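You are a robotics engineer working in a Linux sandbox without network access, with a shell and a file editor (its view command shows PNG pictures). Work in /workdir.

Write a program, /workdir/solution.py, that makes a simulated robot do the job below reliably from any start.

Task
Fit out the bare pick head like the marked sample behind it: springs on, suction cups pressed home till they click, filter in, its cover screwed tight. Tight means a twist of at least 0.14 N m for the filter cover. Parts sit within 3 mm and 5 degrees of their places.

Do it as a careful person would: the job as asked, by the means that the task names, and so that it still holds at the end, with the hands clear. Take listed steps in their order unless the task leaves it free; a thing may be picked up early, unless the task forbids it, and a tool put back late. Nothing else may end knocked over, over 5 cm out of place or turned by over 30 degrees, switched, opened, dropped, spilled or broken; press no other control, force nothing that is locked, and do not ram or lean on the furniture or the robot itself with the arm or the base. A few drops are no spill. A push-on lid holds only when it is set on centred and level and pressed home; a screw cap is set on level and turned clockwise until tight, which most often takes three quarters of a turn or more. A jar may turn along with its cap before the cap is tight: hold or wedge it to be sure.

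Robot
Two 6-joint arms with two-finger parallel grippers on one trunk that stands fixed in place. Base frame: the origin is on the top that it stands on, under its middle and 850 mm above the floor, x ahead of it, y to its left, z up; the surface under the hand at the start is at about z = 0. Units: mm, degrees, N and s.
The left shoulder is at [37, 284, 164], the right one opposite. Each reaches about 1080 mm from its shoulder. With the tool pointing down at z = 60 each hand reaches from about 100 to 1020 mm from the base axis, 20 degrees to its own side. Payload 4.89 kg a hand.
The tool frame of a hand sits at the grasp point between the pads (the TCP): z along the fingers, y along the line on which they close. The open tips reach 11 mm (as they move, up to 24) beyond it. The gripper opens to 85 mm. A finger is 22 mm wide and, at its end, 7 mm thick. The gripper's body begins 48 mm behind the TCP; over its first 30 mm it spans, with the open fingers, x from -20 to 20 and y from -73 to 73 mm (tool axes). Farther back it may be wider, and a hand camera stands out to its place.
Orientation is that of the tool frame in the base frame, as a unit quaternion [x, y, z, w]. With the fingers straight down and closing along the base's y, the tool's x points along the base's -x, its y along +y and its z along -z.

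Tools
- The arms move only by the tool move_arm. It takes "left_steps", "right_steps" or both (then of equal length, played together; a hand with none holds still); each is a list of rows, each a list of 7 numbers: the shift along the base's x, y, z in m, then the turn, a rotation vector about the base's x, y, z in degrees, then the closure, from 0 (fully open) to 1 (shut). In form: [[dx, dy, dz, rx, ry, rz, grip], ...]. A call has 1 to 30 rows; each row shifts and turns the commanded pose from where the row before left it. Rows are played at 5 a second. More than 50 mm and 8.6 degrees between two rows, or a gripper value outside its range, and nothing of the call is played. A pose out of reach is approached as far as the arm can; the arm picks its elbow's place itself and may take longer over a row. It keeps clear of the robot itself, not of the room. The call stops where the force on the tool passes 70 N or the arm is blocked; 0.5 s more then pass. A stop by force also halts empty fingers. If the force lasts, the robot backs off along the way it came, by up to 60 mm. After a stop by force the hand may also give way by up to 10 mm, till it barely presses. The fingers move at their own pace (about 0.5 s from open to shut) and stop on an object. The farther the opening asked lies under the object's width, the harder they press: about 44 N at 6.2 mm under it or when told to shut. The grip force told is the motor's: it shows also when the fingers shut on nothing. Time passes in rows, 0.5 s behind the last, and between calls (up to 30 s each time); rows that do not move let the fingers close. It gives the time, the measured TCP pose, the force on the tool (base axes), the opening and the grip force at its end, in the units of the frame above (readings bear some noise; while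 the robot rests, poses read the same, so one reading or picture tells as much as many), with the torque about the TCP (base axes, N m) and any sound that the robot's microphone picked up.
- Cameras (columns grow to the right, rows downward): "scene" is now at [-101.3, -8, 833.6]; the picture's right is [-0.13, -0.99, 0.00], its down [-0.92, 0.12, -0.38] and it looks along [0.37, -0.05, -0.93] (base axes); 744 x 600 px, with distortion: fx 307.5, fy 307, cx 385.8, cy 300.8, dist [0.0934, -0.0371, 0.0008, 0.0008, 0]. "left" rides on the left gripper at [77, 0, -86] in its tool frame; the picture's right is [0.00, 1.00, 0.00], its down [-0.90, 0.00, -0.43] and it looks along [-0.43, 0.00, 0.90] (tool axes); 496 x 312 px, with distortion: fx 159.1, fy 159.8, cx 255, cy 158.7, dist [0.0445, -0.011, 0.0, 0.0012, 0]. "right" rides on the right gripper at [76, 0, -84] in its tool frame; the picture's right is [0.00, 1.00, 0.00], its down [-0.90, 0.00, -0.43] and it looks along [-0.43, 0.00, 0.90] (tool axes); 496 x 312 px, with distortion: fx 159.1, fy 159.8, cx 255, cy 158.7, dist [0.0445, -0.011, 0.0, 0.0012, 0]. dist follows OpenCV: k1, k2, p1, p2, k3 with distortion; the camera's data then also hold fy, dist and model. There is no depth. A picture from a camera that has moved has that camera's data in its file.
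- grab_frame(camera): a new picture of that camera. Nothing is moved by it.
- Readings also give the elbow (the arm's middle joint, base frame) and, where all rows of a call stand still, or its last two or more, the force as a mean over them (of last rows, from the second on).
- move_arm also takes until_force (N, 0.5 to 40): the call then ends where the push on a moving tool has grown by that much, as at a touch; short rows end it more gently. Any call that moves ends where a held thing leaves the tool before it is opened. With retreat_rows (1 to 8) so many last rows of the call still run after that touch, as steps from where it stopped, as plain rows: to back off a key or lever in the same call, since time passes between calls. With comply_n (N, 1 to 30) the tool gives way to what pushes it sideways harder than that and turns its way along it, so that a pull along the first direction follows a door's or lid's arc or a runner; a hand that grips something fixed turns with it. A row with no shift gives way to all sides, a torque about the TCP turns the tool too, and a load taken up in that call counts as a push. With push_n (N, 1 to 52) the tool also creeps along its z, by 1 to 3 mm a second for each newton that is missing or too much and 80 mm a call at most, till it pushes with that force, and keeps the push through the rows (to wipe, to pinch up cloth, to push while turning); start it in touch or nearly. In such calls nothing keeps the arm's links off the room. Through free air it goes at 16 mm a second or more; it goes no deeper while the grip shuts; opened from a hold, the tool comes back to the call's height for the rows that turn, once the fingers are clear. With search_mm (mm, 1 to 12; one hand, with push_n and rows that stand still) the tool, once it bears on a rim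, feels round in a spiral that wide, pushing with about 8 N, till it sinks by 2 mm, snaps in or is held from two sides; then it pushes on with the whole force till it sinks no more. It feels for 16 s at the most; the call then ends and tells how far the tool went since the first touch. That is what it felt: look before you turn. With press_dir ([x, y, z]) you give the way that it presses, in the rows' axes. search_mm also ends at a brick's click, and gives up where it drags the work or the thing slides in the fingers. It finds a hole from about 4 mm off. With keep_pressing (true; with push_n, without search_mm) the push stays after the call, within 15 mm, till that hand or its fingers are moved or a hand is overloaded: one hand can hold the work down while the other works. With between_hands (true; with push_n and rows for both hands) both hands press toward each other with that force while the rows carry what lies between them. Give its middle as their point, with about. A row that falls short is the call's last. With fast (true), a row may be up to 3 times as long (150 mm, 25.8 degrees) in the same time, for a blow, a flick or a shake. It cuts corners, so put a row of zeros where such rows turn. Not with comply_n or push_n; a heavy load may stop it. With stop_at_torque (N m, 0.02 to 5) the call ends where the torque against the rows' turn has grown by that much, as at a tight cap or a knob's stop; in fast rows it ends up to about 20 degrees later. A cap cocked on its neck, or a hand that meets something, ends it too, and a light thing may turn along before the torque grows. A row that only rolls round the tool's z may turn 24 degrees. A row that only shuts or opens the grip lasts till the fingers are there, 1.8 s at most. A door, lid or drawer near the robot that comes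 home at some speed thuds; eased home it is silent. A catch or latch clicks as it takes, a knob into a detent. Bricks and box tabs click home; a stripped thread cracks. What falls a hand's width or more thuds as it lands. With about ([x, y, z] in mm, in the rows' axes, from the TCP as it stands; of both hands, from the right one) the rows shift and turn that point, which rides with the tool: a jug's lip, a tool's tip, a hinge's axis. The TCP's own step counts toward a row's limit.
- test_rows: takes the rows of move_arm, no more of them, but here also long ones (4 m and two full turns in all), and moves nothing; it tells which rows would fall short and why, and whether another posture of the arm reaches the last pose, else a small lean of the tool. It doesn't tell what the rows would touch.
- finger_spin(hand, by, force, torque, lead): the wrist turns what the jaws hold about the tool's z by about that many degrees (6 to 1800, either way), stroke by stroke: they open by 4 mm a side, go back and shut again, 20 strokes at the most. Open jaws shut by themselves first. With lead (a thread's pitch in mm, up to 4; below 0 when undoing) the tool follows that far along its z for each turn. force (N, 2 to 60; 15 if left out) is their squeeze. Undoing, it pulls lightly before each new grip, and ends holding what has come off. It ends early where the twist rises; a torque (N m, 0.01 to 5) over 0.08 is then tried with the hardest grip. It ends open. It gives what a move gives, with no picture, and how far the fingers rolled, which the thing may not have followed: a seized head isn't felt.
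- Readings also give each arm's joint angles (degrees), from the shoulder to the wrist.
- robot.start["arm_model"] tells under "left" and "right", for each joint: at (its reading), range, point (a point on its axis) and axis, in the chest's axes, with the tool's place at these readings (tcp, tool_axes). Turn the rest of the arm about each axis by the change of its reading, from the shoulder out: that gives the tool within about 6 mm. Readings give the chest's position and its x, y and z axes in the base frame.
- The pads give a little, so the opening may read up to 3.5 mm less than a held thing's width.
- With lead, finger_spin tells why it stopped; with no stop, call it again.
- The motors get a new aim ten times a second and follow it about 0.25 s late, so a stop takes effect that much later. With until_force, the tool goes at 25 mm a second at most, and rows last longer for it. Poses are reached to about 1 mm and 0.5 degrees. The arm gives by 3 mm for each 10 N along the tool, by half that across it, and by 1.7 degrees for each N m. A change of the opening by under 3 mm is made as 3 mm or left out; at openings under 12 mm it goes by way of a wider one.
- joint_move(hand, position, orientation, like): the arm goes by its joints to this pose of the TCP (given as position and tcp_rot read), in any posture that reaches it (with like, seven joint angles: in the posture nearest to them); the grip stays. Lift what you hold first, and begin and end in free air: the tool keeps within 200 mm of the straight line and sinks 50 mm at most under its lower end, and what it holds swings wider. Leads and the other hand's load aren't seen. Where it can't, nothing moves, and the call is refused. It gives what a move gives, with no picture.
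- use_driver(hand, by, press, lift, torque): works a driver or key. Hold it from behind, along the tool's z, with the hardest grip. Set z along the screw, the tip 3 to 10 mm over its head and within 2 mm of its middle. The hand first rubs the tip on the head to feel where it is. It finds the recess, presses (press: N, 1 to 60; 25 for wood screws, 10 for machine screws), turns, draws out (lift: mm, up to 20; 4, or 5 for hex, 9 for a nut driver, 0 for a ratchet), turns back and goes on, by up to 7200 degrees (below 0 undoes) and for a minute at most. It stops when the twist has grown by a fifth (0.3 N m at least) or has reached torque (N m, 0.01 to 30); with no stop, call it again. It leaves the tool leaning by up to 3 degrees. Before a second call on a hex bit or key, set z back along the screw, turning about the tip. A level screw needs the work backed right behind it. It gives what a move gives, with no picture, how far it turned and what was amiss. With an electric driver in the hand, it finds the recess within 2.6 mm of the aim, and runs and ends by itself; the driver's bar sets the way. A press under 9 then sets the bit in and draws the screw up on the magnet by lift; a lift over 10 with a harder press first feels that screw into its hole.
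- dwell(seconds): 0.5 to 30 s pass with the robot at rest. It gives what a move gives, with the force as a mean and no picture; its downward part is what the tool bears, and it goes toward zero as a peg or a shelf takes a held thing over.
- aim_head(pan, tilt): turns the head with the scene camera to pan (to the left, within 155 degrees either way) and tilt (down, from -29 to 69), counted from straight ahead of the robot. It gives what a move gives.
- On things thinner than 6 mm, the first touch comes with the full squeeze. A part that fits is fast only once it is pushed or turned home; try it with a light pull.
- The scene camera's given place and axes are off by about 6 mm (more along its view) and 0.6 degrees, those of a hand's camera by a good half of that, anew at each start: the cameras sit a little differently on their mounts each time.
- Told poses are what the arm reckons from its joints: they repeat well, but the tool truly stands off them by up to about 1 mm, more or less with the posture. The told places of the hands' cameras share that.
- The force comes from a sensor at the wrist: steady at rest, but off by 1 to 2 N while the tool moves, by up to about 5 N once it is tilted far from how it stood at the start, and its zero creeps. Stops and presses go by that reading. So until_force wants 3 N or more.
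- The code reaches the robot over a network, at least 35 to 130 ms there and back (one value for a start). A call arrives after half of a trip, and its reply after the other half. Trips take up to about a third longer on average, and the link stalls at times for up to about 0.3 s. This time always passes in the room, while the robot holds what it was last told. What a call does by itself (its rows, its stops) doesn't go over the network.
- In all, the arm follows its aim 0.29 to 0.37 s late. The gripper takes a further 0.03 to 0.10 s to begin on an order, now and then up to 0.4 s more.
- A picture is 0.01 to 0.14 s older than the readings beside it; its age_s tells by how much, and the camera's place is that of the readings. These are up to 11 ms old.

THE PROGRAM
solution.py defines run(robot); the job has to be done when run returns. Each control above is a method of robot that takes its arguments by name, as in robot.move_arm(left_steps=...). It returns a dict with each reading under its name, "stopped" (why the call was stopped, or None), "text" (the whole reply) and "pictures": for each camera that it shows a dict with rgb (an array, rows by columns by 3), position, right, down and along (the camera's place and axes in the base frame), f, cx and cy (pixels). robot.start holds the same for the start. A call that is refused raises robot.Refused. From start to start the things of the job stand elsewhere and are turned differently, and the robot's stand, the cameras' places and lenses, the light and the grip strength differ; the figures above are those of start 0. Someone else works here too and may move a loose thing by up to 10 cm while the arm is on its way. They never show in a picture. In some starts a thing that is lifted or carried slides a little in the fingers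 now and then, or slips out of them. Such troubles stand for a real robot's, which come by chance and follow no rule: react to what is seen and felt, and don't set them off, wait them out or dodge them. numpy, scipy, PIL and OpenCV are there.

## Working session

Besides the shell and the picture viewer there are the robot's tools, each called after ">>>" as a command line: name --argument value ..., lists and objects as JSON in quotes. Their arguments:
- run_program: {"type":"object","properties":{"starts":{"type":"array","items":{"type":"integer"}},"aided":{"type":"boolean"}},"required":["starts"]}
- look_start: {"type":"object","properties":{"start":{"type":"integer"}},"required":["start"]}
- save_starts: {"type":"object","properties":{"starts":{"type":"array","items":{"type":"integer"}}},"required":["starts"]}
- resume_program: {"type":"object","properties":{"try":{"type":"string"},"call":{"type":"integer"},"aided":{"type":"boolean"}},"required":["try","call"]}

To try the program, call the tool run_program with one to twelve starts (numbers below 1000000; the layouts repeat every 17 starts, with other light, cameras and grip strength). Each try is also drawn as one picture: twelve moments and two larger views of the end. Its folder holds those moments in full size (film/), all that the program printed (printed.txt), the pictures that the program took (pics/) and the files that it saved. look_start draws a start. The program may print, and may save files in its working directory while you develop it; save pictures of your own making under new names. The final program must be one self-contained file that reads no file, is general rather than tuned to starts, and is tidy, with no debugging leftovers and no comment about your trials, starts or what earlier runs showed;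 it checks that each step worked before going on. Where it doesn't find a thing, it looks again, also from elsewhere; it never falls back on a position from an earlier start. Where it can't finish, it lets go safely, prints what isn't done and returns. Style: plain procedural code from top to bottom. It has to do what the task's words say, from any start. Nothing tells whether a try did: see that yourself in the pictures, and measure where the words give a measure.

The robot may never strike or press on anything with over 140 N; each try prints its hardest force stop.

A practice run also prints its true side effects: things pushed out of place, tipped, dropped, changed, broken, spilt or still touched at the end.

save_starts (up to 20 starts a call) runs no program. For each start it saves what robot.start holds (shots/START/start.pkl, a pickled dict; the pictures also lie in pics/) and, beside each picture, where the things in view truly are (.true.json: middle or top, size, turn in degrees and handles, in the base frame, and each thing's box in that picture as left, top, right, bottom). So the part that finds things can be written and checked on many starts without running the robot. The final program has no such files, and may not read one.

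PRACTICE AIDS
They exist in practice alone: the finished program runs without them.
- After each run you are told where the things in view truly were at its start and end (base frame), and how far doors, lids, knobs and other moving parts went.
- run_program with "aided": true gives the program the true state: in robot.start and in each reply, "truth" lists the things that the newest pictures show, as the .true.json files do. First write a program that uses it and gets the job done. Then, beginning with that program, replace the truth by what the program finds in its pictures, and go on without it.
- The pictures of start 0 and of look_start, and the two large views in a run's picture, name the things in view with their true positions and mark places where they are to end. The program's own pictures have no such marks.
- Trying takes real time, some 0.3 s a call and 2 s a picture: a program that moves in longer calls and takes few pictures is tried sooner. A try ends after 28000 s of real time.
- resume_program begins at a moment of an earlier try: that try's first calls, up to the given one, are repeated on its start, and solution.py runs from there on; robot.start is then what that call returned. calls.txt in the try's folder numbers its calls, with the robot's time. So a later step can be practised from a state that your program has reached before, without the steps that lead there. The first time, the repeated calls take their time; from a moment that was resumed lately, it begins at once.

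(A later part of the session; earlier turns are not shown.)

>>> run_program --starts '[87,90,92,93,94,95,96,97]' --aided true

```text
start 87: the program ran to its end; ended at 556 s after 405 calls; force stops 0; side effects: none; picture: runs/048_start87/film.png
truly, at the start (base frame, mm): spindle spring middle [202.0, 248.0, 23.0], turned -91.0 degrees; spindle spring middle [204.0, 169.0, 23.0], turned 138.0 degrees; spindle spring middle [123.0, 49.0, 15.0], turned 18.0 degrees; filter cartridge middle [341.0, -47.0, 13.0], turned 27.0 degrees; suction cup middle [149.0, -114.0, 10.0], turned 137.0 degrees; suction cup middle [120.0, -193.0, 10.0], turned -127.0 degrees; suction cup middle [196.0, -287.0, 10.0], turned -79.0 degrees; filter cover middle [334.0, -191.0, 19.0], turned -156.0 degrees; main switch middle [528.0, -295.0, 66.0], turned to 90.0 degrees (shut 0.0, open 90.0); speed dial middle [528.0, -375.0, 66.0], turned to 0.0 degrees (shut -60.0, open 60.0); direction switch middle [528.0, -455.0, 66.0], turned to 45.0 degrees (shut -45.0, open 45.0); start button middle [462.0, -295.0, 62.0], slid to -0.0 (shut 0.0, open 4.0); stop button middle [462.0, -375.0, 62.0], slid to -0.0 (shut 0.0, open 4.0); zero button middle [462.0, -455.0, 62.0], slid to -0.0 (shut 0.0, open 4.0); black plastic tray middle [731.0, 50.0, 11.0], turned -91.0 degrees; hood lamp switch middle [528.0, -560.0, 66.0], turned to 90.0 degrees (shut 0.0, open 90.0)
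truly, at the end (base frame, mm): spindle spring middle [275.0, 25.0, 43.0], turned -150.0 degrees; spindle spring middle [275.0, 78.0, 43.0], turned 108.0 degrees; spindle spring middle [275.0, -27.0, 43.0], turned 65.0 degrees; filter cartridge middle [275.0, -79.0, 48.0], turned 71.0 degrees; suction cup middle [275.0, 26.0, 68.0], turned 139.0 degrees; suction cup middle [275.0, 78.0, 68.0], turned -123.0 degrees; suction cup middle [275.0, -26.0, 68.0], turned -47.0 degrees; filter cover middle [275.0, -78.0, 48.0], turned -118.0 degrees; emergency stop middle [460.0, -560.0, 78.0], slid to 0.0 (shut 0.0, open 8.0); parts scale tare button middle [394.0, -995.0, 19.0], slid to -0.0 (shut 0.0, open 2.0)
truly, parts that move: main switch turns from 0 (shut) to 90 (open) degrees: 90 at the start, 90 to 90 on the way, 90 at the end; speed dial turns from -60 (shut) to 60 (open) degrees: 0 at the start, 0 to 0 on the way, 0 at the end; direction switch turns from -45 (shut) to 45 (open) degrees: 45 at the start, 45 to 45 on the way, 45 at the end; start button slides from 0 (shut) to 4 (open) mm: -0 at the start, -0 to -0 on the way, -0 at the end; stop button slides from 0 (shut) to 4 (open) mm: -0 at the start, -0 to -0 on the way, -0 at the end; zero button slides from 0 (shut) to 4 (open) mm: -0 at the start, -0 to -0 on the way, -0 at the end; hood lamp switch turns from 0 (shut) to 90 (open) degrees: 90 at the start, 90 to 90 on the way, 90 at the end; emergency stop slides from 0 (shut) to 8 (open) mm: 0 at the start, 0 to 0 on the way, 0 at the end

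start 90: the program ran to its end; ended at 1034 s after 781 calls; force stops 0; side effects: none; picture: runs/048_start90/film.png
truly, at the start (base frame, mm): spindle spring middle [331.0, 257.0, 23.0], turned -96.0 degrees; spindle spring middle [309.0, 227.0, 23.0], turned -78.0 degrees; spindle spring middle [233.0, 150.0, 15.0], turned -71.0 degrees; filter cartridge middle [150.0, 7.0, 13.0], turned 173.0 degrees; suction cup middle [207.0, -198.0, 10.0], turned -53.0 degrees; suction cup middle [279.0, -241.0, 10.0], turned -82.0 degrees; suction cup middle [262.0, -163.0, 10.0], turned 55.0 degrees; filter cover middle [186.0, -121.0, 19.0], turned -106.0 degrees; main switch middle [528.0, -295.0, 66.0], turned to 90.0 degrees (shut 0.0, open 90.0); speed dial middle [528.0, -375.0, 66.0], turned to 0.0 degrees (shut -60.0, open 60.0); start button middle [462.0, -295.0, 62.0], slid to -0.0 (shut 0.0, open 4.0); copper contact middle [500.0, 354.0, 5.0], turned 81.0 degrees; copper contact middle [500.0, 388.0, 5.0], turned -95.0 degrees; stop button middle [462.0, -375.0, 62.0], slid to -0.0 (shut 0.0, open 4.0); copper contact middle [470.0, 354.0, 5.0], turned 97.0 degrees; copper contact middle [500.0, 421.0, 5.0], turned 81.0 degrees
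truly, at the end (base frame, mm): spindle spring middle [275.0, -25.0, 43.0], turned -115.0 degrees; filter cartridge middle [275.0, -77.0, 48.0], turned 174.0 degrees; suction cup middle [275.0, 26.0, 68.0], turned -30.0 degrees; suction cup middle [275.0, 78.0, 68.0], turned -40.0 degrees; suction cup middle [275.0, -26.0, 68.0], turned 84.0 degrees; filter cover middle [275.0, -78.0, 48.0], turned -98.0 degrees; emergency stop middle [460.0, -560.0, 78.0], slid to 0.0 (shut 0.0, open 8.0); parts scale tare button middle [394.0, -995.0, 19.0], slid to -0.0 (shut 0.0, open 2.0)
truly, parts that move: main switch turns from 0 (shut) to 90 (open) degrees: 90 at the start, 90 to 90 on the way, 90 at the end; speed dial turns from -60 (shut) to 60 (open) degrees: 0 at the start, 0 to 0 on the way, 0 at the end; start button slides from 0 (shut) to 4 (open) mm: -0 at the start, -0 to -0 on the way, -0 at the end; stop button slides from 0 (shut) to 4 (open) mm: -0 at the start, -0 to -0 on the way, -0 at the end; emergency stop slides from 0 (shut) to 8 (open) mm: 0 at the start, 0 to 0 on the way, 0 at the end; parts scale tare button slides from 0 (shut) to 2 (open) mm: -0 at the start, -0 to -0 on the way, -0 at the end; zero button slides from 0 (shut) to 4 (open) mm: -0 at the start, -0 to -0 on the way, -0 at the end; direction switch turns from -45 (shut) to 45 (open) degrees: 45 at the start, 45 to 45 on the way, 45 at the end
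the cup does not go on; trying again
the cup does not go on; trying again

start 92: the program ran to its end; ended at 1296 s after 1016 calls; force stops 0; side effects: none; picture: runs/048_start92/film.png
truly, at the start (base frame, mm): spindle spring middle [253.0, 354.0, 15.0], turned 110.0 degrees; spindle spring middle [295.0, 236.0, 23.0], turned -74.0 degrees; spindle spring middle [316.0, 151.0, 7.0], turned 16.0 degrees; filter cartridge middle [183.0, 227.0, 13.0], turned 169.0 degrees; suction cup middle [159.0, -126.0, 10.0], turned -59.0 degrees; suction cup middle [259.0, -260.0, 10.0], turned 42.0 degrees; filter cover middle [332.0, -207.0, 19.0], turned -99.0 degrees; main switch middle [528.0, -295.0, 66.0], turned to 90.0 degrees (shut 0.0, open 90.0); start button middle [462.0, -295.0, 62.0], slid to -0.0 (shut 0.0, open 4.0); copper contact middle [500.0, 354.0, 5.0], turned 81.0 degrees; copper contact middle [500.0, 388.0, 5.0], turned -95.0 degrees; tarnished contact middle [465.0, -125.0, 5.0], turned 80.0 degrees; yellow rework tray middle [450.0, -140.0, 14.0], turned -90.0 degrees; copper contact middle [470.0, 354.0, 5.0], turned 97.0 degrees; copper contact middle [470.0, 389.0, 5.0], turned -81.0 degrees; blue parts tray middle [470.0, 405.0, 14.0], turned -90.0 degrees
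truly, at the end (base frame, mm): spindle spring middle [275.0, 26.0, 43.0], turned 33.0 degrees; spindle spring middle [275.0, 78.0, 43.0], turned -119.0 degrees; spindle spring middle [275.0, -26.0, 43.0], turned 39.0 degrees; filter cartridge middle [275.0, -78.0, 48.0], turned 139.0 degrees; suction cup middle [275.0, 78.0, 68.0], turned -60.0 degrees; suction cup middle [275.0, 26.0, 68.0], turned 79.0 degrees; suction cup middle [275.0, -26.0, 68.0], turned -55.0 degrees; filter cover middle [275.0, -78.0, 48.0], turned -99.0 degrees; emergency stop middle [460.0, -560.0, 78.0], slid to 0.0 (shut 0.0, open 8.0); parts scale tare button middle [394.0, -995.0, 19.0], slid to -0.0 (shut 0.0, open 2.0)
truly, parts that move: main switch turns from 0 (shut) to 90 (open) degrees: 90 at the start, 90 to 90 on the way, 90 at the end; start button slides from 0 (shut) to 4 (open) mm: -0 at the start, -0 to -0 on the way, -0 at the end; emergency stop slides from 0 (shut) to 8 (open) mm: 0 at the start, 0 to 0 on the way, 0 at the end; stop button slides from 0 (shut) to 4 (open) mm: -0 at the start, -0 to -0 on the way, -0 at the end; zero button slides from 0 (shut) to 4 (open) mm: -0 at the start, -0 to -0 on the way, -0 at the end; speed dial turns from -60 (shut) to 60 (open) degrees: 0 at the start, 0 to 0 on the way, 0 at the end; direction switch turns from -45 (shut) to 45 (open) degrees: 45 at the start, 45 to 45 on the way, 45 at the end; hood lamp switch turns from 0 (shut) to 90 (open) degrees: 90 at the start, 90 to 90 on the way, 90 at the end
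the cup does not go on; trying again
the cup does not go on; trying again
the cup does not go on; trying again

start 93: the program ran to its end; ended at 664 s after 462 calls; force stops 0; side effects: none; picture: runs/048_start93/film.png
truly, at the start (base frame, mm): spindle spring middle [192.0, 263.0, 15.0], turned 158.0 degrees; spindle spring middle [179.0, 153.0, 23.0], turned -74.0 degrees; spindle spring middle [184.0, 101.0, 23.0], turned 10.0 degrees; filter cartridge middle [266.0, 317.0, 13.0], turned -126.0 degrees; suction cup middle [306.0, -218.0, 10.0], turned -68.0 degrees; suction cup middle [97.0, -180.0, 10.0], turned -72.0 degrees; suction cup middle [240.0, -239.0, 10.0], turned -101.0 degrees; filter cover middle [166.0, -189.0, 19.0], turned 68.0 degrees; main switch middle [528.0, -295.0, 66.0], turned to 90.0 degrees (shut 0.0, open 90.0); speed dial middle [528.0, -375.0, 66.0], turned to 0.0 degrees (shut -60.0, open 60.0); start button middle [462.0, -295.0, 62.0], slid to -0.0 (shut 0.0, open 4.0); stop button middle [462.0, -375.0, 62.0], slid to -0.0 (shut 0.0, open 4.0); direction switch middle [528.0, -455.0, 66.0], turned to 45.0 degrees (shut -45.0, open 45.0); zero button middle [462.0, -455.0, 62.0], slid to -0.0 (shut 0.0, open 4.0); tarnished contact middle [438.0, -189.0, 5.0], turned 86.0 degrees; hood lamp switch middle [528.0, -560.0, 66.0], turned to 90.0 degrees (shut 0.0, open 90.0)
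truly, at the end (base frame, mm): spindle spring middle [275.0, -26.0, 43.0], turned -111.0 degrees; spindle spring middle [275.0, 78.0, 43.0], turned -89.0 degrees; spindle spring middle [275.0, 25.0, 43.0], turned -4.0 degrees; filter cartridge middle [275.0, -78.0, 48.0], turned 172.0 degrees; suction cup middle [275.0, 78.0, 68.0], turned -30.0 degrees; suction cup middle [275.0, 26.0, 68.0], turned 164.0 degrees; suction cup middle [275.0, -26.0, 68.0], turned -44.0 degrees; filter cover middle [275.0, -78.0, 47.0], turned 43.0 degrees; emergency stop middle [460.0, -560.0, 78.0], slid to 0.0 (shut 0.0, open 8.0); parts scale tare button middle [394.0, -995.0, 19.0], slid to -0.0 (shut 0.0, open 2.0)
truly, parts that move: main switch turns from 0 (shut) to 90 (open) degrees: 90 at the start, 90 to 90 on the way, 90 at the end; speed dial turns from -60 (shut) to 60 (open) degrees: 0 at the start, 0 to 0 on the way, 0 at the end; start button slides from 0 (shut) to 4 (open) mm: -0 at the start, -0 to -0 on the way, -0 at the end; stop button slides from 0 (shut) to 4 (open) mm: -0 at the start, -0 to -0 on the way, -0 at the end; direction switch turns from -45 (shut) to 45 (open) degrees: 45 at the start, 45 to 45 on the way, 45 at the end; zero button slides from 0 (shut) to 4 (open) mm: -0 at the start, -0 to -0 on the way, -0 at the end; hood lamp switch turns from 0 (shut) to 90 (open) degrees: 90 at the start, 90 to 90 on the way, 90 at the end; emergency stop slides from 0 (shut) to 8 (open) mm: 0 at the start, 0 to 0 on the way, 0 at the end
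the cup is not in the fingers; trying again

start 94: the program ran to its end; ended at 763 s after 537 calls; force stops 0; side effects: none; picture: runs/048_start94/film.png
truly, at the start (base frame, mm): spindle spring middle [303.0, 339.0, 23.0], turned -21.0 degrees; spindle spring middle [310.0, 292.0, 23.0], turned -104.0 degrees; spindle spring middle [299.0, 248.0, 23.0], turned -104.0 degrees; filter cartridge middle [154.0, 132.0, 13.0], turned -140.0 degrees; suction cup middle [179.0, -7.0, 10.0], turned -94.0 degrees; suction cup middle [191.0, -197.0, 10.0], turned -68.0 degrees; suction cup middle [190.0, -115.0, 10.0], turned -111.0 degrees; filter cover middle [283.0, -167.0, 19.0], turned -100.0 degrees; copper contact middle [470.0, 404.0, 5.0], turned 97.0 degrees; copper contact middle [440.0, 406.0, 5.0], turned 81.0 degrees; copper contact middle [500.0, 404.0, 5.0], turned 81.0 degrees; copper contact middle [470.0, 439.0, 5.0], turned -81.0 degrees; copper contact middle [440.0, 440.0, 5.0], turned -92.0 degrees; blue parts tray middle [470.0, 455.0, 14.0], turned -90.0 degrees; copper contact middle [500.0, 438.0, 5.0], turned -95.0 degrees; copper contact middle [470.0, 471.0, 5.0], turned 85.0 degrees
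truly, at the end (base frame, mm): spindle spring middle [274.0, 24.0, 43.0], turned 178.0 degrees; filter cartridge middle [274.0, -28.0, 48.0], turned -156.0 degrees; suction cup middle [275.0, 128.0, 68.0], turned -105.0 degrees; suction cup middle [275.0, 76.0, 68.0], turned -58.0 degrees; suction cup middle [275.0, 24.0, 68.0], turned -105.0 degrees; filter cover middle [275.0, -28.0, 47.0], turned -84.0 degrees; parts scale tare button middle [394.0, -945.0, 19.0], slid to -0.0 (shut 0.0, open 2.0); parts scale middle [480.0, -890.0, 9.0], turned -90.0 degrees
truly, parts that move: start button slides from 0 (shut) to 4 (open) mm: -0 at the start, -0 to -0 on the way, -0 at the end; parts scale tare button slides from 0 (shut) to 2 (open) mm: -0 at the start, -0 to -0 on the way, -0 at the end; main switch turns from 0 (shut) to 90 (open) degrees: 90 at the start, 90 to 90 on the way, 90 at the end; stop button slides from 0 (shut) to 4 (open) mm: -0 at the start, -0 to -0 on the way, -0 at the end; speed dial turns from -60 (shut) to 60 (open) degrees: 0 at the start, 0 to 0 on the way, 0 at the end; zero button slides from 0 (shut) to 4 (open) mm: -0 at the start, -0 to -0 on the way, -0 at the end; direction switch turns from -45 (shut) to 45 (open) degrees: 45 at the start, 45 to 45 on the way, 45 at the end; emergency stop slides from 0 (shut) to 8 (open) mm: 0 at the start, 0 to 0 on the way, 0 at the end
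the cup does not go on; trying again

start 95: the program ran to its end; ended at 892 s after 642 calls; force stops 0; side effects: none; picture: runs/048_start95/film.png
truly, at the start (base frame, mm): spindle spring middle [203.0, 246.0, 15.0], turned -108.0 degrees; spindle spring middle [290.0, 269.0, 23.0], turned -90.0 degrees; spindle spring middle [289.0, 224.0, 23.0], turned -90.0 degrees; filter cartridge middle [51.0, 109.0, 13.0], turned 48.0 degrees; suction cup middle [348.0, -201.0, 10.0], turned -104.0 degrees; suction cup middle [91.0, -106.0, 10.0], turned 2.0 degrees; suction cup middle [271.0, -241.0, 10.0], turned -127.0 degrees; filter cover middle [352.0, -147.0, 19.0], turned -65.0 degrees; main switch middle [528.0, -295.0, 66.0], turned to 90.0 degrees (shut 0.0, open 90.0); speed dial middle [528.0, -375.0, 66.0], turned to 0.0 degrees (shut -60.0, open 60.0); start button middle [462.0, -295.0, 62.0], slid to -0.0 (shut 0.0, open 4.0); copper contact middle [500.0, 354.0, 5.0], turned 81.0 degrees; stop button middle [462.0, -375.0, 62.0], slid to -0.0 (shut 0.0, open 4.0); copper contact middle [675.0, -69.0, 7.0], turned -91.0 degrees; black plastic tray middle [731.0, 50.0, 11.0], turned -91.0 degrees; copper contact middle [470.0, 354.0, 5.0], turned 97.0 degrees
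truly, at the end (base frame, mm): spindle spring middle [275.0, -26.0, 43.0], turned -18.0 degrees; spindle spring middle [275.0, 26.0, 43.0], turned -150.0 degrees; spindle spring middle [275.0, 78.0, 43.0], turned -134.0 degrees; filter cartridge middle [275.0, -78.0, 48.0], turned 2.0 degrees; suction cup middle [275.0, 26.0, 68.0], turned -134.0 degrees; suction cup middle [275.0, 78.0, 68.0], turned -91.0 degrees; suction cup middle [275.0, -26.0, 68.0], turned -76.0 degrees; filter cover middle [275.0, -78.0, 48.0], turned -29.0 degrees; emergency stop middle [460.0, -560.0, 78.0], slid to 0.0 (shut 0.0, open 8.0); parts scale tare button middle [394.0, -995.0, 19.0], slid to -0.0 (shut 0.0, open 2.0)
truly, parts that move: main switch turns from 0 (shut) to 90 (open) degrees: 90 at the start, 90 to 90 on the way, 90 at the end; speed dial turns from -60 (shut) to 60 (open) degrees: 0 at the start, 0 to 0 on the way, 0 at the end; start button slides from 0 (shut) to 4 (open) mm: -0 at the start, -0 to -0 on the way, -0 at the end; stop button slides from 0 (shut) to 4 (open) mm: -0 at the start, -0 to -0 on the way, -0 at the end; emergency stop slides from 0 (shut) to 8 (open) mm: 0 at the start, 0 to 0 on the way, 0 at the end; parts scale tare button slides from 0 (shut) to 2 (open) mm: -0 at the start, -0 to -0 on the way, -0 at the end; zero button slides from 0 (shut) to 4 (open) mm: -0 at the start, -0 to -0 on the way, -0 at the end; direction switch turns from -45 (shut) to 45 (open) degrees: 45 at the start, 45 to 45 on the way, 45 at the end
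the cup does not go on; trying again

start 96: the program ran to its end; ended at 1365 s after 1076 calls; force stops 0; side effects: none; picture: runs/048_start96/film.png
truly, at the start (base frame, mm): spindle spring middle [271.0, 335.0, 23.0], turned -60.0 degrees; spindle spring middle [294.0, 296.0, 23.0], turned -60.0 degrees; filter cartridge middle [83.0, 265.0, 13.0], turned 22.0 degrees; suction cup middle [197.0, 33.0, 10.0], turned -53.0 degrees; suction cup middle [334.0, -179.0, 10.0], turned -81.0 degrees; suction cup middle [93.0, -142.0, 10.0], turned 44.0 degrees; filter cover middle [292.0, -114.0, 19.0], turned -112.0 degrees; copper contact middle [500.0, 555.0, 5.0], turned -90.0 degrees; copper contact middle [470.0, 556.0, 5.0], turned -80.0 degrees; copper contact middle [500.0, 521.0, 5.0], turned 81.0 degrees; copper contact middle [470.0, 521.0, 5.0], turned 85.0 degrees; copper contact middle [440.0, 553.0, 5.0], turned -84.0 degrees; blue parts tray middle [470.0, 505.0, 14.0], turned -90.0 degrees; copper contact middle [500.0, 488.0, 5.0], turned -95.0 degrees; copper contact middle [440.0, 521.0, 5.0], turned 86.0 degrees; copper contact middle [470.0, 489.0, 5.0], turned -81.0 degrees
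truly, at the end (base frame, mm): spindle spring middle [274.0, 74.0, 43.0], turned 1.0 degrees; spindle spring middle [275.0, 125.0, 43.0], turned -148.0 degrees; spindle spring middle [275.0, 178.0, 43.0], turned -120.0 degrees; filter cartridge middle [275.0, 22.0, 48.0], turned 67.0 degrees; suction cup middle [275.0, 74.0, 68.0], turned -80.0 degrees; suction cup middle [275.0, 126.0, 68.0], turned -30.0 degrees; suction cup middle [275.0, 178.0, 68.0], turned -30.0 degrees; filter cover middle [275.0, 22.0, 47.0], turned -90.0 degrees; parts scale tare button middle [394.0, -895.0, 19.0], slid to -0.0 (shut 0.0, open 2.0); steel parts dish middle [260.0, -1040.0, 21.0], turned -90.0 degrees; parts scale middle [480.0, -840.0, 9.0], turned -90.0 degrees
truly, parts that move: start button slides from 0 (shut) to 4 (open) mm: -0 at the start, -0 to -0 on the way, -0 at the end; main switch turns from 0 (shut) to 90 (open) degrees: 90 at the start, 90 to 90 on the way, 90 at the end; stop button slides from 0 (shut) to 4 (open) mm: -0 at the start, -0 to -0 on the way, -0 at the end; speed dial turns from -60 (shut) to 60 (open) degrees: 0 at the start, 0 to 0 on the way, 0 at the end; zero button slides from 0 (shut) to 4 (open) mm: -0 at the start, -0 to -0 on the way, -0 at the end; emergency stop slides from 0 (shut) to 8 (open) mm: 0 at the start, 0 to 0 on the way, 0 at the end; direction switch turns from -45 (shut) to 45 (open) degrees: 45 at the start, 45 to 45 on the way, 45 at the end; hood lamp switch turns from 0 (shut) to 90 (open) degrees: 90 at the start, 90 to 90 on the way, 90 at the end
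the cup does not go on; trying again
the cup does not go on; trying again
the cup does not go on; trying again

start 97: the program ran to its end; ended at 1221 s after 937 calls; force stops 0; side effects: none; picture: runs/048_start97/film.png
truly, at the start (base frame, mm): spindle spring middle [277.0, 654.0, 15.0], turned -159.0 degrees; spindle spring middle [269.0, 541.0, 23.0], turned -82.0 degrees; spindle spring middle [338.0, 392.0, 15.0], turned 104.0 degrees; filter cartridge middle [123.0, 685.0, 13.0], turned -32.0 degrees; suction cup middle [355.0, 229.0, 10.0], turned -175.0 degrees; suction cup middle [364.0, 120.0, 10.0], turned -115.0 degrees; suction cup middle [110.0, 4.0, 10.0], turned 95.0 degrees; filter cover middle [362.0, 45.0, 19.0], turned -145.0 degrees; start button middle [462.0, 5.0, 62.0], slid to -0.0 (shut 0.0, open 4.0); main switch middle [528.0, 5.0, 66.0], turned to 90.0 degrees (shut 0.0, open 90.0); stop button middle [462.0, -75.0, 62.0], slid to -0.0 (shut 0.0, open 4.0); speed dial middle [528.0, -75.0, 66.0], turned to 0.0 degrees (shut -60.0, open 60.0); zero button middle [462.0, -155.0, 62.0], slid to -0.0 (shut 0.0, open 4.0); direction switch middle [528.0, -155.0, 66.0], turned to 45.0 degrees (shut -45.0, open 45.0); tarnished contact middle [438.0, 111.0, 5.0], turned 86.0 degrees; tarnished contact middle [430.0, 143.0, 5.0], turned -90.0 degrees
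truly, at the end (base frame, mm): spindle spring middle [275.0, 274.0, 43.0], turned 51.0 degrees; spindle spring middle [275.0, 377.0, 43.0], turned -82.0 degrees; spindle spring middle [276.0, 325.0, 43.0], turned 148.0 degrees; filter cartridge middle [275.0, 221.0, 48.0], turned 163.0 degrees; suction cup middle [276.0, 378.0, 68.0], turned -166.0 degrees; suction cup middle [275.0, 326.0, 68.0], turned -90.0 degrees; suction cup middle [275.0, 274.0, 68.0], turned -166.0 degrees; filter cover middle [275.0, 222.0, 47.0], turned -157.0 degrees; steel parts dish middle [260.0, -840.0, 21.0], turned -90.0 degrees; parts scale tare button middle [394.0, -695.0, 19.0], slid to -0.0 (shut 0.0, open 2.0); peg board middle [269.0, 541.0, 9.0], turned -82.0 degrees
truly, parts that move: start button slides from 0 (shut) to 4 (open) mm: -0 at the start, -0 to -0 on the way, -0 at the end; main switch turns from 0 (shut) to 90 (open) degrees: 90 at the start, 90 to 90 on the way, 90 at the end; stop button slides from 0 (shut) to 4 (open) mm: -0 at the start, -0 to -0 on the way, -0 at the end; speed dial turns from -60 (shut) to 60 (open) degrees: 0 at the start, 0 to 0 on the way, 0 at the end; zero button slides from 0 (shut) to 4 (open) mm: -0 at the start, -0 to -0 on the way, -0 at the end; direction switch turns from -45 (shut) to 45 (open) degrees: 45 at the start, 45 to 45 on the way, 45 at the end; parts scale tare button slides from 0 (shut) to 2 (open) mm: -0 at the start, -0 to -0 on the way, -0 at the end; emergency stop slides from 0 (shut) to 8 (open) mm: 0 at the start, 0 to 0 on the way, 0 at the end
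the cup does not go on; trying again
the cup does not go on; trying again
the cup does not go on; trying again
```

```bash
cd /workdir; ls; ls runs | tail -20; wc -l src/*; cat build.sh
```

```text
an1.py
b.sh
base.py
brief.py
build.sh
cal.pkl
cal4.pkl
data.py
drop_test.py
dropped.py
e1.py
e2.py
exp.py
exp_base.py
fault_test.py
fit1.py
fit2.py
fit3.py
lib.py
maps.pkl
notes.sh
out.sh
pics
runs
sheet.py
shots
show.py
solution.py
src
src_v1
start0
sub.py
t_a.py
t_b.py
t_c.py
t_cal.py
t_d.py
t_e.py
t_f.py
t_g.py
t_h.py
t_i.py
t_id.py
t_j.py
t_k.py
t_l.py
t_m.py
t_map.py
t_n.py
t_o.py
t_prof.py
v1.py
v2.py
view
vis0.py
zoom.py
036_start92
037_start92
038_start87
039_start87
040_start87
041_start87
042_start92
043_start83
044_start84
045_start89
046_start89
047_start92
048_start87
048_start90
048_start92
048_start93
048_start94
048_start95
048_start96
048_start97
   53 src/a_top.py
  227 src/b_motion.py
  141 src/c_camera.py
  206 src/d_bench.py
   84 src/dev_collect.py
   86 src/e_parts.py
  182 src/f_plan.py
  438 src/g_job.py
   74 src/z_dev.py
 1491 total
#!/bin/sh
cd /workdir
if [ "$1" = final ]; then cat src/[a-g]_*.py > solution.py; else cat src/[a-g]_*.py src/z_dev.py $1 > solution.py; fi
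python3 -c "import ast;ast.parse(open('/workdir/solution.py').read())"
```

```bash
cd /workdir; cat src/g_job.py
```

```text
# ---------------------------------------------------------------- getting to know the bench

def work_with(job, hand):
    park(job, other(hand))
    job.active = hand


def locate_head(job):
    """Look along the bench until the bare head is seen, and lay the map out round it."""
    for x, y in itertools.product((230.0, 330.0), (80.0, 280.0, -120.0, 480.0, -320.0)):
        hand = "left" if y > 0.0 else "right"
        work_with(job, hand)
        axes = tool_axes(-20.0 * SIDE[hand])
        if travel(job, hand, (np.array([x, y, 330.0]) - axes @ CAMERA, axes), FULL_OPENING):
            job.head = find_head(look(job, hand))
            if job.head is not None:
                job.grid = level_grid(job.head[:2] - [400.0, 640.0], job.head[:2] + [360.0, 640.0], CELL, BOARD_TOP)
                job.tall = np.zeros(job.grid.shape[:2])
                return
    raise Mishap("the bare pick head is nowhere to be seen")


def calibrate(job, hand):
    """Find how the hand's camera really sits, from pictures of the block taken with the hand turned many ways."""
    work_with(job, hand)
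    goals, shots, turns = [], [], []
    for turn, along, height in ((-125, 0, 84), (-80, -25, 84), (-40, 30, 84), (0, -55, 84), (0, 0, 132),
                                (0, 55, 84), (40, -30, 84), (80, 25, 84), (125, 0, 84)):
        goal = on_head(job.head, along, 0.0, height), tool_axes(wrap(2.0 * job.head[3] - 180.0) / 2.0 + turn)
        if body_gap(job, hand, *goal, FULL_OPENING) > 0.0:
            goals.append((turn, goal))
    for turn, goal in goals if len(goals) >= 5 else ():
        if travel(job, hand, goal, FULL_OPENING, LOW_TRAVEL_HEIGHT):
            shots.append(look(job, hand))
            turns.append(turn)
    if len(shots) >= 4 and np.ptp(turns) >= 75:
        head, mount, share = fit_head(shots, job.head, [10, 10, 0, 5, 0.5, 0.5], [4, 4, 6, 0.5, 0.5, 0.5],
                                      (12, 6, 3, 1.5, 1.5))
        if share > 0.7:
            job.mounts[hand], job.woods[hand], job.blocks[hand], job.head = mount, wood_colour(shots), head, head


def survey(job, attempt):
    """Picture the bench round the head from above and map it; later attempts look farther and from other places."""
    rows = [(110.0, 286.0, 400.0), (290.0, 286.0, 400.0), (440.0, 330.0, 240.0)]
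    if attempt > 1:
        rows = [(40.0 + 30.0 * (attempt % 2), 286.0, 480.0), (200.0, 286.0, 480.0), (350.0, 286.0, 480.0), rows[2]]
    middle = job.head[1] + (0.0, 0.0, 0.0, 50.0, -50.0)[attempt % 5]
    views = [np.array([x, middle + y, height]) for x, height, half in rows for y in np.arange(-half, half + 1.0, 160.0)]
    shots = []
    for hand in sorted(job.blocks, key=lambda each: each != job.active):
        work_with(job, hand)
        for view in sorted(views, key=lambda each: SIDE[hand] * each[1]):
            if (view[1] > 0.0) == (hand == "left") or len(job.blocks) == 1:
                with contextlib.suppress(Mishap):
                    shots.append(look_down_on(job, hand, view, [(view[2], 0.0), (view[2], 25.0)], FULL_OPENING, 0.0))
    shots = [shot for shot in shots if shot is not None]
    if not shots:
        raise Mishap("the bench cannot be surveyed")
    map_bench(job, shots)


def get_bearings(job):
    """Find the head, calibrate the hands' cameras on it and map the bench."""
    for attempt in range(3):
        try:
            locate_head(job)
            for hand in (job.active, other(job.active)):
                if hand not in job.blocks:
                    calibrate(job, hand)
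            survey(job, attempt)
            return
        except (Mishap, job.robot.Refused) as mishap:
            print(f"{mishap}; trying again")
    raise Mishap("the head and the bench could not be made out")


def forget(job, spot):
    job.spots = [each for each in job.spots if each is not spot]


def make_out(job, shot, spot):
    """Note which part the picture shows at the spot; tells whether anything is there."""
    spot.part = find_standing(job, shot, spot.place, 7.0)
    if spot.part is None:
        same = min(spots_near(job, shot, spot.place), key=lambda each: distance(each.place, spot.place), default=None)
        if same is None or distance(same.place, spot.place) > 14.0:
            return False
        spot.place, spot.cells, spot.blue = same.place, same.cells, same.blue
        upright = find_standing(job, shot, spot.place, 14.0)
        spot.part = upright if upright and (upright.kind == "cup") == spot.blue else find_lying(job, shot, spot)
    spot.kind = spot.part.kind if spot.part else "other"
    if spot.part:
        spot.place, spot.cells = spot.part.middle * [1, 1, 0], job.grid[covered_by(spot.part, job.grid, 1.0)]
        job.spots = [each for each in job.spots if each is spot or not covered_by(spot.part, each.place, 0.0)]
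        job.tall[covered_by(spot.part, job.grid, 7.0)] = 0.0
    return True


def inspect(job, hand, spot):
    """Look at a spot from straight above and note what is there and near it; tells whether the hand got that view."""
    stances = [(190.0, 0.0), (165.0, 25.0), (200.0, 25.0), (165.0, 42.0), (215.0, 0.0), (240.0, 25.0)]
    for _ in range(3):
        shot = look_down_on(job, hand, spot.place, stances, 30.0)
        if shot is None:
            return False
        if not make_out(job, shot, spot):
            forget(job, spot)
            break
        if distance(spot.place, shot.origin) < 3.0:
            break
    job.spots += [each for each in spots_near(job, shot, spot.place)
                  if all(distance(each.place, old.place) > 12.0 for old in job.spots)]
    return True


def likeliest_spot(job, name, passed):
    """The spot most likely to hold a part of this kind, or None."""
    def doubt(spot):
        area = max(len(spot.cells) * CELL ** 2, 120.0)
        usual = {"spring": 210.0, "cup": 430.0, "filter": 330.0, "cover": 900.0}[name]
        return (abs(np.log(area / usual)) + 2.0 * (spot.blue != (name == "cup")) - 3.0 * (spot.kind == name)
                + (0.7 if name == "spring" else -0.7) * (not on_board(job, spot.place, 4.0)))
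    return min((spot for spot in job.spots if spot.kind in (None, name) and not any(spot is each for each in passed)),
               key=doubt, default=None)


# ---------------------------------------------------------------- handling the parts

def gripped(job, hand):
    kind = KINDS[job.held.kind]
    return kind.shut + 1.5 < job.reading[hand + "_grip_width"] < kind.width + 3.0


def check_grip(job, hand):
    if not gripped(job, hand):
        raise Mishap(f"the {job.held.kind} is not in the fingers")


def let_go(job, hand):
    opening = KINDS[job.held.kind].wide
    set_fingers(job, hand, opening)
    job.held = None
    shift(job, hand, 12.0 * UP, opening, 4.0)
    shift(job, hand, 48.0 * UP, opening)


def pick(job, hand, spot, options):
    """Take the part at the spot by the first of the grasps that the arm can reach; tells whether there was one."""
    part = spot.part
    for _, (place, axes), held in options[:40]:
        kind = KINDS[held.kind]
        lowest = (hand_points(kind.wide) @ axes[2]).min()
        hover = place * [1, 1, 0] + max(place[2] + 45.0, 55.0 - lowest) * UP
        if travel(job, hand, (hover, axes), kind.wide, then=[(place, axes)]):
            break
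    else:
        return False
    forget(job, spot)
    if not still_there(job, look(job, hand), part):
        raise Mishap(f"the {part.kind} is no longer where it was")
    settle(job, hand, hover, kind.wide, 0.6)
    touched = shift(job, hand, place - hover, kind.wide, 3.0, until_force=5.0)
    if not touched and pose(job, hand)[0][2] > place[2] + 2.0:
        shift(job, hand, place - pose(job, hand)[0], kind.wide, 3.0, until_force=5.0)
    if pose(job, hand)[0][2] > place[2] + 3.0:
        shift(job, hand, hover - pose(job, hand)[0], kind.wide, 10.0)
        raise Mishap(f"the fingers met something on the way to the {part.kind}")
    set_fingers(job, hand, kind.shut)
    job.held = SimpleNamespace(kind=held.kind, middle=in_hand(part, *pose(job, hand)).middle, lean=held.lean)
    check_grip(job, hand)
    shift(job, hand, 14.0 * UP, kind.shut, 5.0)
    shift(job, hand, hover - pose(job, hand)[0], kind.shut)
    check_grip(job, hand)
    return True


def carry(job, hand, options, rise):
    """Bring the held part over the first of the poses that the arm can reach, and give that pose's place."""
    for _, (place, axes) in options[:40]:
        if travel(job, hand, (place + rise * UP, axes), KINDS[job.held.kind].shut, then=[(place, axes)]):
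            check_grip(job, hand)
            return place
    raise Mishap(f"the {job.held.kind} cannot be brought to its place")


def expect(job, name, place):
    """Note that a part of this kind has been left at about this place."""
    cells = job.grid[distance(job.grid, place) < KINDS[name].length / 2]
    job.spots.append(new_spot(place, cells, name == "cup", name))


def put_down(job, hand):
    """Put the held part at a free place on the bench."""
    held, kind = job.held, KINDS[job.held.kind]
    place = carry(job, hand, settings_on_bench(job, hand, held), 14.0)
    shift(job, hand, place - 7.0 * UP - pose(job, hand)[0], kind.shut, 1.5, until_force=3.5)
    check_grip(job, hand)
    expect(job, held.kind.removesuffix(ENDWISE), pose(job, hand)[0] + pose(job, hand)[1] @ held.middle)
    let_go(job, hand)


def draw_out(job, hand, spot):
    """Draw a part that is too hemmed in to be taken towards the open; tells whether the hand could get at it."""
    work_with(job, hand)
    way, options = drags(job, hand, spot)
    for _, (place, axes) in options[:20]:
        if travel(job, hand, (place + 50.0 * UP, axes), 0.0, then=[(place, axes), (place + way, axes)]):
            settle(job, hand, place + 45.0 * UP, 0.0, 0.6)
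            shift(job, hand, -48.0 * UP, 0.0, 2.0, until_force=3.5)
            shift(job, hand, way, 0.0, 1.0, push_n=4.0, press_dir=[0.0, 0.0, -1.0])
            shift(job, hand, 50.0 * UP, 0.0, 5.0)
            forget(job, spot)
            expect(job, spot.kind, spot.place + 0.6 * way)
            return True
    return False


def regroup(job):
    """After a mishap: bring the working hand to free air over the head, and put down what it still holds."""
    hand = job.active
    if job.held and not gripped(job, hand):
        let_go(job, hand)
    opening = KINDS[job.held.kind].shut if job.held else job.reading[hand + "_grip_width"]
    withdraw(job, hand, job.head[:3] * [1, 1, 0] + TRAVEL_HEIGHT * UP, bearing(job.head[:3] - job.bases[hand]), opening)
    if job.held:
        put_down(job, hand)


def nearest_hands(job, spot):
    return sorted(job.blocks, key=lambda hand: distance(spot.place, job.bases[hand]))


def fetch(job, name, station):
    """Find a part of this kind and take it so that it can go on its station, turning or moving it first if need be."""
    passed, moves = [], 0
    while moves < 7:
        spot = likeliest_spot(job, name, passed)
        if spot is None:
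            hemmed_in = [each for each in job.spots if each.part and each.kind == name and not support(job, each.place)]
            if not any(draw_out(job, hand, each) for each in hemmed_in for hand in nearest_hands(job, each)):
                raise Mishap(f"no {name} is to be seen within reach")
            moves += 1
            continue
        passed.append(spot)
        for hand in nearest_hands(job, spot):
            work_with(job, hand)
            if not inspect(job, hand, spot):
                continue
            if spot.part is None or spot.part.kind != name:
                break
            if pick(job, hand, spot, grasps_to_fit(job, hand, spot, station)):
                return
            if pick(job, hand, spot, grasps_to_move(job, hand, spot)):
                put_down(job, hand)
                moves += 1
                break
    raise Mishap(f"the {name} cannot be stood upright")


# ---------------------------------------------------------------- fitting the parts

def sight_head(job, hand):
    """The block as this hand sees it from where it is."""
    head, _, share = fit_head([look(job, hand)], job.blocks[hand], [1.5, 1.5, 0, 0.5, 0, 0], np.zeros(6), (3, 1.5, 1.5))
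    return head if share > 0.5 else job.blocks[hand]


def press(job, hand, opening, forces):
    """Press straight down, with each force in turn until something has clicked."""
    for force in forces:
        play(job, hand, [[0.0] * 6 + [closure(opening)]] * 10, push_n=force, press_dir=[0.0, 0.0, -1.0])
        if job.clicked:
            return


def mount(job, hand, station):
    """Lower the held part over its pin, trying ever farther round it while the part comes down on the pin's end."""
    held, kind = job.held, KINDS[job.held.kind]
    seat, way = seat_of(job.head, held.kind, station), kind.meets - kind.home
    carry(job, hand, settings(job, hand, held, seat, 0.0, room_heights(job, None, station)), way + 10.0)
    axes = pose(job, hand)[1]
    home = seat_of(sight_head(job, hand), held.kind, station) - axes @ held.middle
    offsets = [radius * heading(yaw_and_tilt(axes)[0] + 360.0 * step / count)
               for radius, count in ((0.0, 1), (1.8, 6), (3.5, 12)) for step in range(count)]
    pin_end, above = way, way + 8.0
    for offset in offsets:
        settle(job, hand, home + offset + above * UP, kind.shut)
        shift(job, hand, -(above + 6.0) * UP, kind.shut, 1.5, until_force=9.0 if held.kind == "cup" else 4.0)
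        check_grip(job, hand)
        height = pose(job, hand)[0][2] - home[2]
        if height < pin_end - way / 2 or job.clicked:
            if held.kind == "cup":
                press(job, hand, kind.shut, (15.0, 19.0))
            let_go(job, hand)
            return
        pin_end = max(pin_end, height)
        above = pin_end + 4.0
        shift(job, hand, (above - height) * UP, kind.shut, 4.0)
    raise Mishap(f"the {held.kind} does not go on")


def is_on(job, hand, name, station):
    """Whether a part of this kind is seen on the station, where the bare head shows red or brass."""
    kind = KINDS[name]
    top = seat_of(job.blocks[hand], name, station) + (-10.0 if name == "cover" else kind.length / 2) * UP
    shot = look_down_on(job, hand, top, [(215.0, 0.0), (200.0, 25.0), (250.0, 25.0), (200.0, 42.0)], 30.0)
    if shot is None:
        raise Mishap("the head cannot be seen from above")
    warmth = shot.rgb[..., 0] - shot.rgb[..., 2]
    bare = on_head(job.blocks[hand], station - 26.0 * np.sign(station), np.linspace(-16.0, 16.0, 17))
    ring = np.median(ring_values(shot, warmth, top, [3.5 if name == "cup" else kind.width / 2 - 1.3]))
    return ring < {"cup": -0.2, "cover": 0.75}.get(name, 0.55) * np.median(sample(warmth, project(shot, bare)))


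def reach_over(job, hand, middle, opening, station, turns=(0.0,)):
    """Bring the upright hand's finger tips 12 mm over a station's part, free to go down to a place and turn there."""
    points, room, options = hand_points(opening), room_heights(job, None, station), []
    place = middle + tip_reach(opening) * UP
    for yaw in np.arange(0.0, 360.0, 15.0):
        poses = [(place, tool_axes(yaw + turn)) for turn in turns]
        options.append((max(pose_cost(job, hand, *each, opening, room, points) for each in poses), poses))
    for _, poses in cheapest_first(options)[:12]:
        if travel(job, hand, (place + 32.0 * UP, poses[0][1]), opening, 125.0, then=poses):
            return place
    raise Mishap("the hand cannot get at the head")


def touch_top(job, hand, name, station):
    """Feel for the top of a part on the head with shut fingers; tells how far it stands over its home."""
    top = seat_of(job.blocks[hand], name, station) + KINDS[name].length / 2 * UP
    place = reach_over(job, hand, top, 0.0, station)
    settle(job, hand, place + 16.0 * UP, 0.0, 0.6)
    shift(job, hand, -22.0 * UP, 0.0, 1.0, until_force=3.5)
    return pose(job, hand)[0][2] - place[2]


def press_cup(job, hand, station):
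    """Press a cup that sits loose on its spindle home with the finger tips."""
    touch_top(job, hand, "cup", station)
    press(job, hand, 0.0, (20.0, 30.0))
    shift(job, hand, 50.0 * UP, 0.0)
    if not job.clicked:
        raise Mishap("the cup does not click")


def screw_cover(job, hand):
    """Spin the cover down its thread and tighten it; a cover that does not get home is taken off again."""
    kind = KINDS["cover"]
    grip = seat_of(job.blocks[hand], "cover", BOSS) + (kind.length / 2 - 18.0) * UP
    place = reach_over(job, hand, grip, kind.wide, BOSS, (0.0, -25.0, -50.0, -65.0))
    place += (seat_of(sight_head(job, hand), "cover", BOSS) - grip) * [1, 1, 0]
    settle(job, hand, place + 25.0 * UP, kind.wide)
    shift(job, hand, -25.0 * UP, kind.wide, 3.0, until_force=5.0)
    for _ in range(3):
        note(job, job.robot.finger_spin(hand=hand, by=600.0, force=20.0, torque=0.2, lead=THREAD_PITCH))
        if "twist" in (job.reading["stopped"] or ""):
            break
    set_fingers(job, hand, kind.wide - 6.0)
    idle = job.reading[hand + "_moment"][2]
    set_fingers(job, hand, 0.0)
    for _ in range(30):
        play(job, hand, [[0.0] * 5 + [-0.9, 1.0]])
        twist = job.reading[hand + "_moment"][2] - idle
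        if twist > TIGHT:
            break
    job.held = SimpleNamespace(kind="cover", middle=(tip_reach(kind.width) + 1.0) * UP, lean=0.0)
    let_go(job, hand)
    proud = touch_top(job, hand, "cover", BOSS) + COVER_TRAVEL
    shift(job, hand, 30.0 * UP, 0.0)
    if twist > TIGHT and proud < 2.4:
        return
    place = reach_over(job, hand, grip, kind.wide, BOSS, (0.0, 25.0, 50.0))
    shift(job, hand, place - pose(job, hand)[0], kind.wide, 3.0, until_force=5.0)
    for _ in range(2):
        note(job, job.robot.finger_spin(hand=hand, by=-750.0, force=20.0, lead=-THREAD_PITCH))
        if job.reading[hand + "_grip_width"] < kind.width + 1.5:
            break
    set_fingers(job, hand, kind.shut)
    job.held = SimpleNamespace(kind="cover", middle=(tip_reach(kind.width) + 1.0) * UP, lean=0.0)
    shift(job, hand, 40.0 * UP, kind.shut, 3.0)
    raise Mishap("the cover does not screw down tight")


def fit(job, name, station):
    """Fit one part. After a mishap: put down what is held, look at the head and the bench again, and start over."""
    job.clicked = False
    for attempt in range(8):
        try:
            if attempt > 0:
                regroup(job)
            if attempt == 0 or not is_on(job, job.active, name, station):
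                if attempt > 0:
                    survey(job, attempt)
                job.clicked = False
                fetch(job, name, station)
                mount(job, job.active, station)
                if not is_on(job, job.active, name, station):
                    raise Mishap(f"the {name} is not on the head")
            if name == "cup" and not job.clicked:
                press_cup(job, job.active, station)
            if name == "cover":
                screw_cover(job, job.active)
            return
        except (Mishap, job.robot.Refused) as mishap:
            print(f"{mishap}; trying again")
    raise Mishap(f"the {name} could not be fitted")


def clear_away(job):
    """Let go of whatever is held, on the bench if that can be reached, and take both hands clear."""
    if job.held:
        with contextlib.suppress(Mishap, job.robot.Refused):
            regroup(job)
    if job.held:
        shift(job, job.active, -pose(job, job.active)[0][2] * UP, KINDS[job.held.kind].shut, 3.0, until_force=3.5)
        let_go(job, job.active)
    for hand in (job.active, other(job.active)):
        with contextlib.suppress(Mishap, job.robot.Refused):
            park(job, hand)


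def run(robot):
    job = SimpleNamespace(robot=robot, reading=robot.start, active="left", held=None, clicked=False, board=None,
                          spots=[], blocks={}, woods={}, mounts={hand: np.zeros(6) for hand in HANDS},
                          bases={hand: np.add(robot.start["arm_model"][hand]["point"][0], robot.start["chest position"])
                                 for hand in HANDS})
    to_do = [(name, station) for name in ("spring", "cup") for station in SPINDLES] + [("filter", BOSS), ("cover", BOSS)]
    try:
        get_bearings(job)
        while to_do:
            fit(job, *to_do[0])
            to_do.pop(0)
    except (Mishap, robot.Refused) as reason:
        print(f"Stopped: {reason}. Not fitted: {', '.join(name for name, _ in to_do)}.")
    clear_away(job)
```

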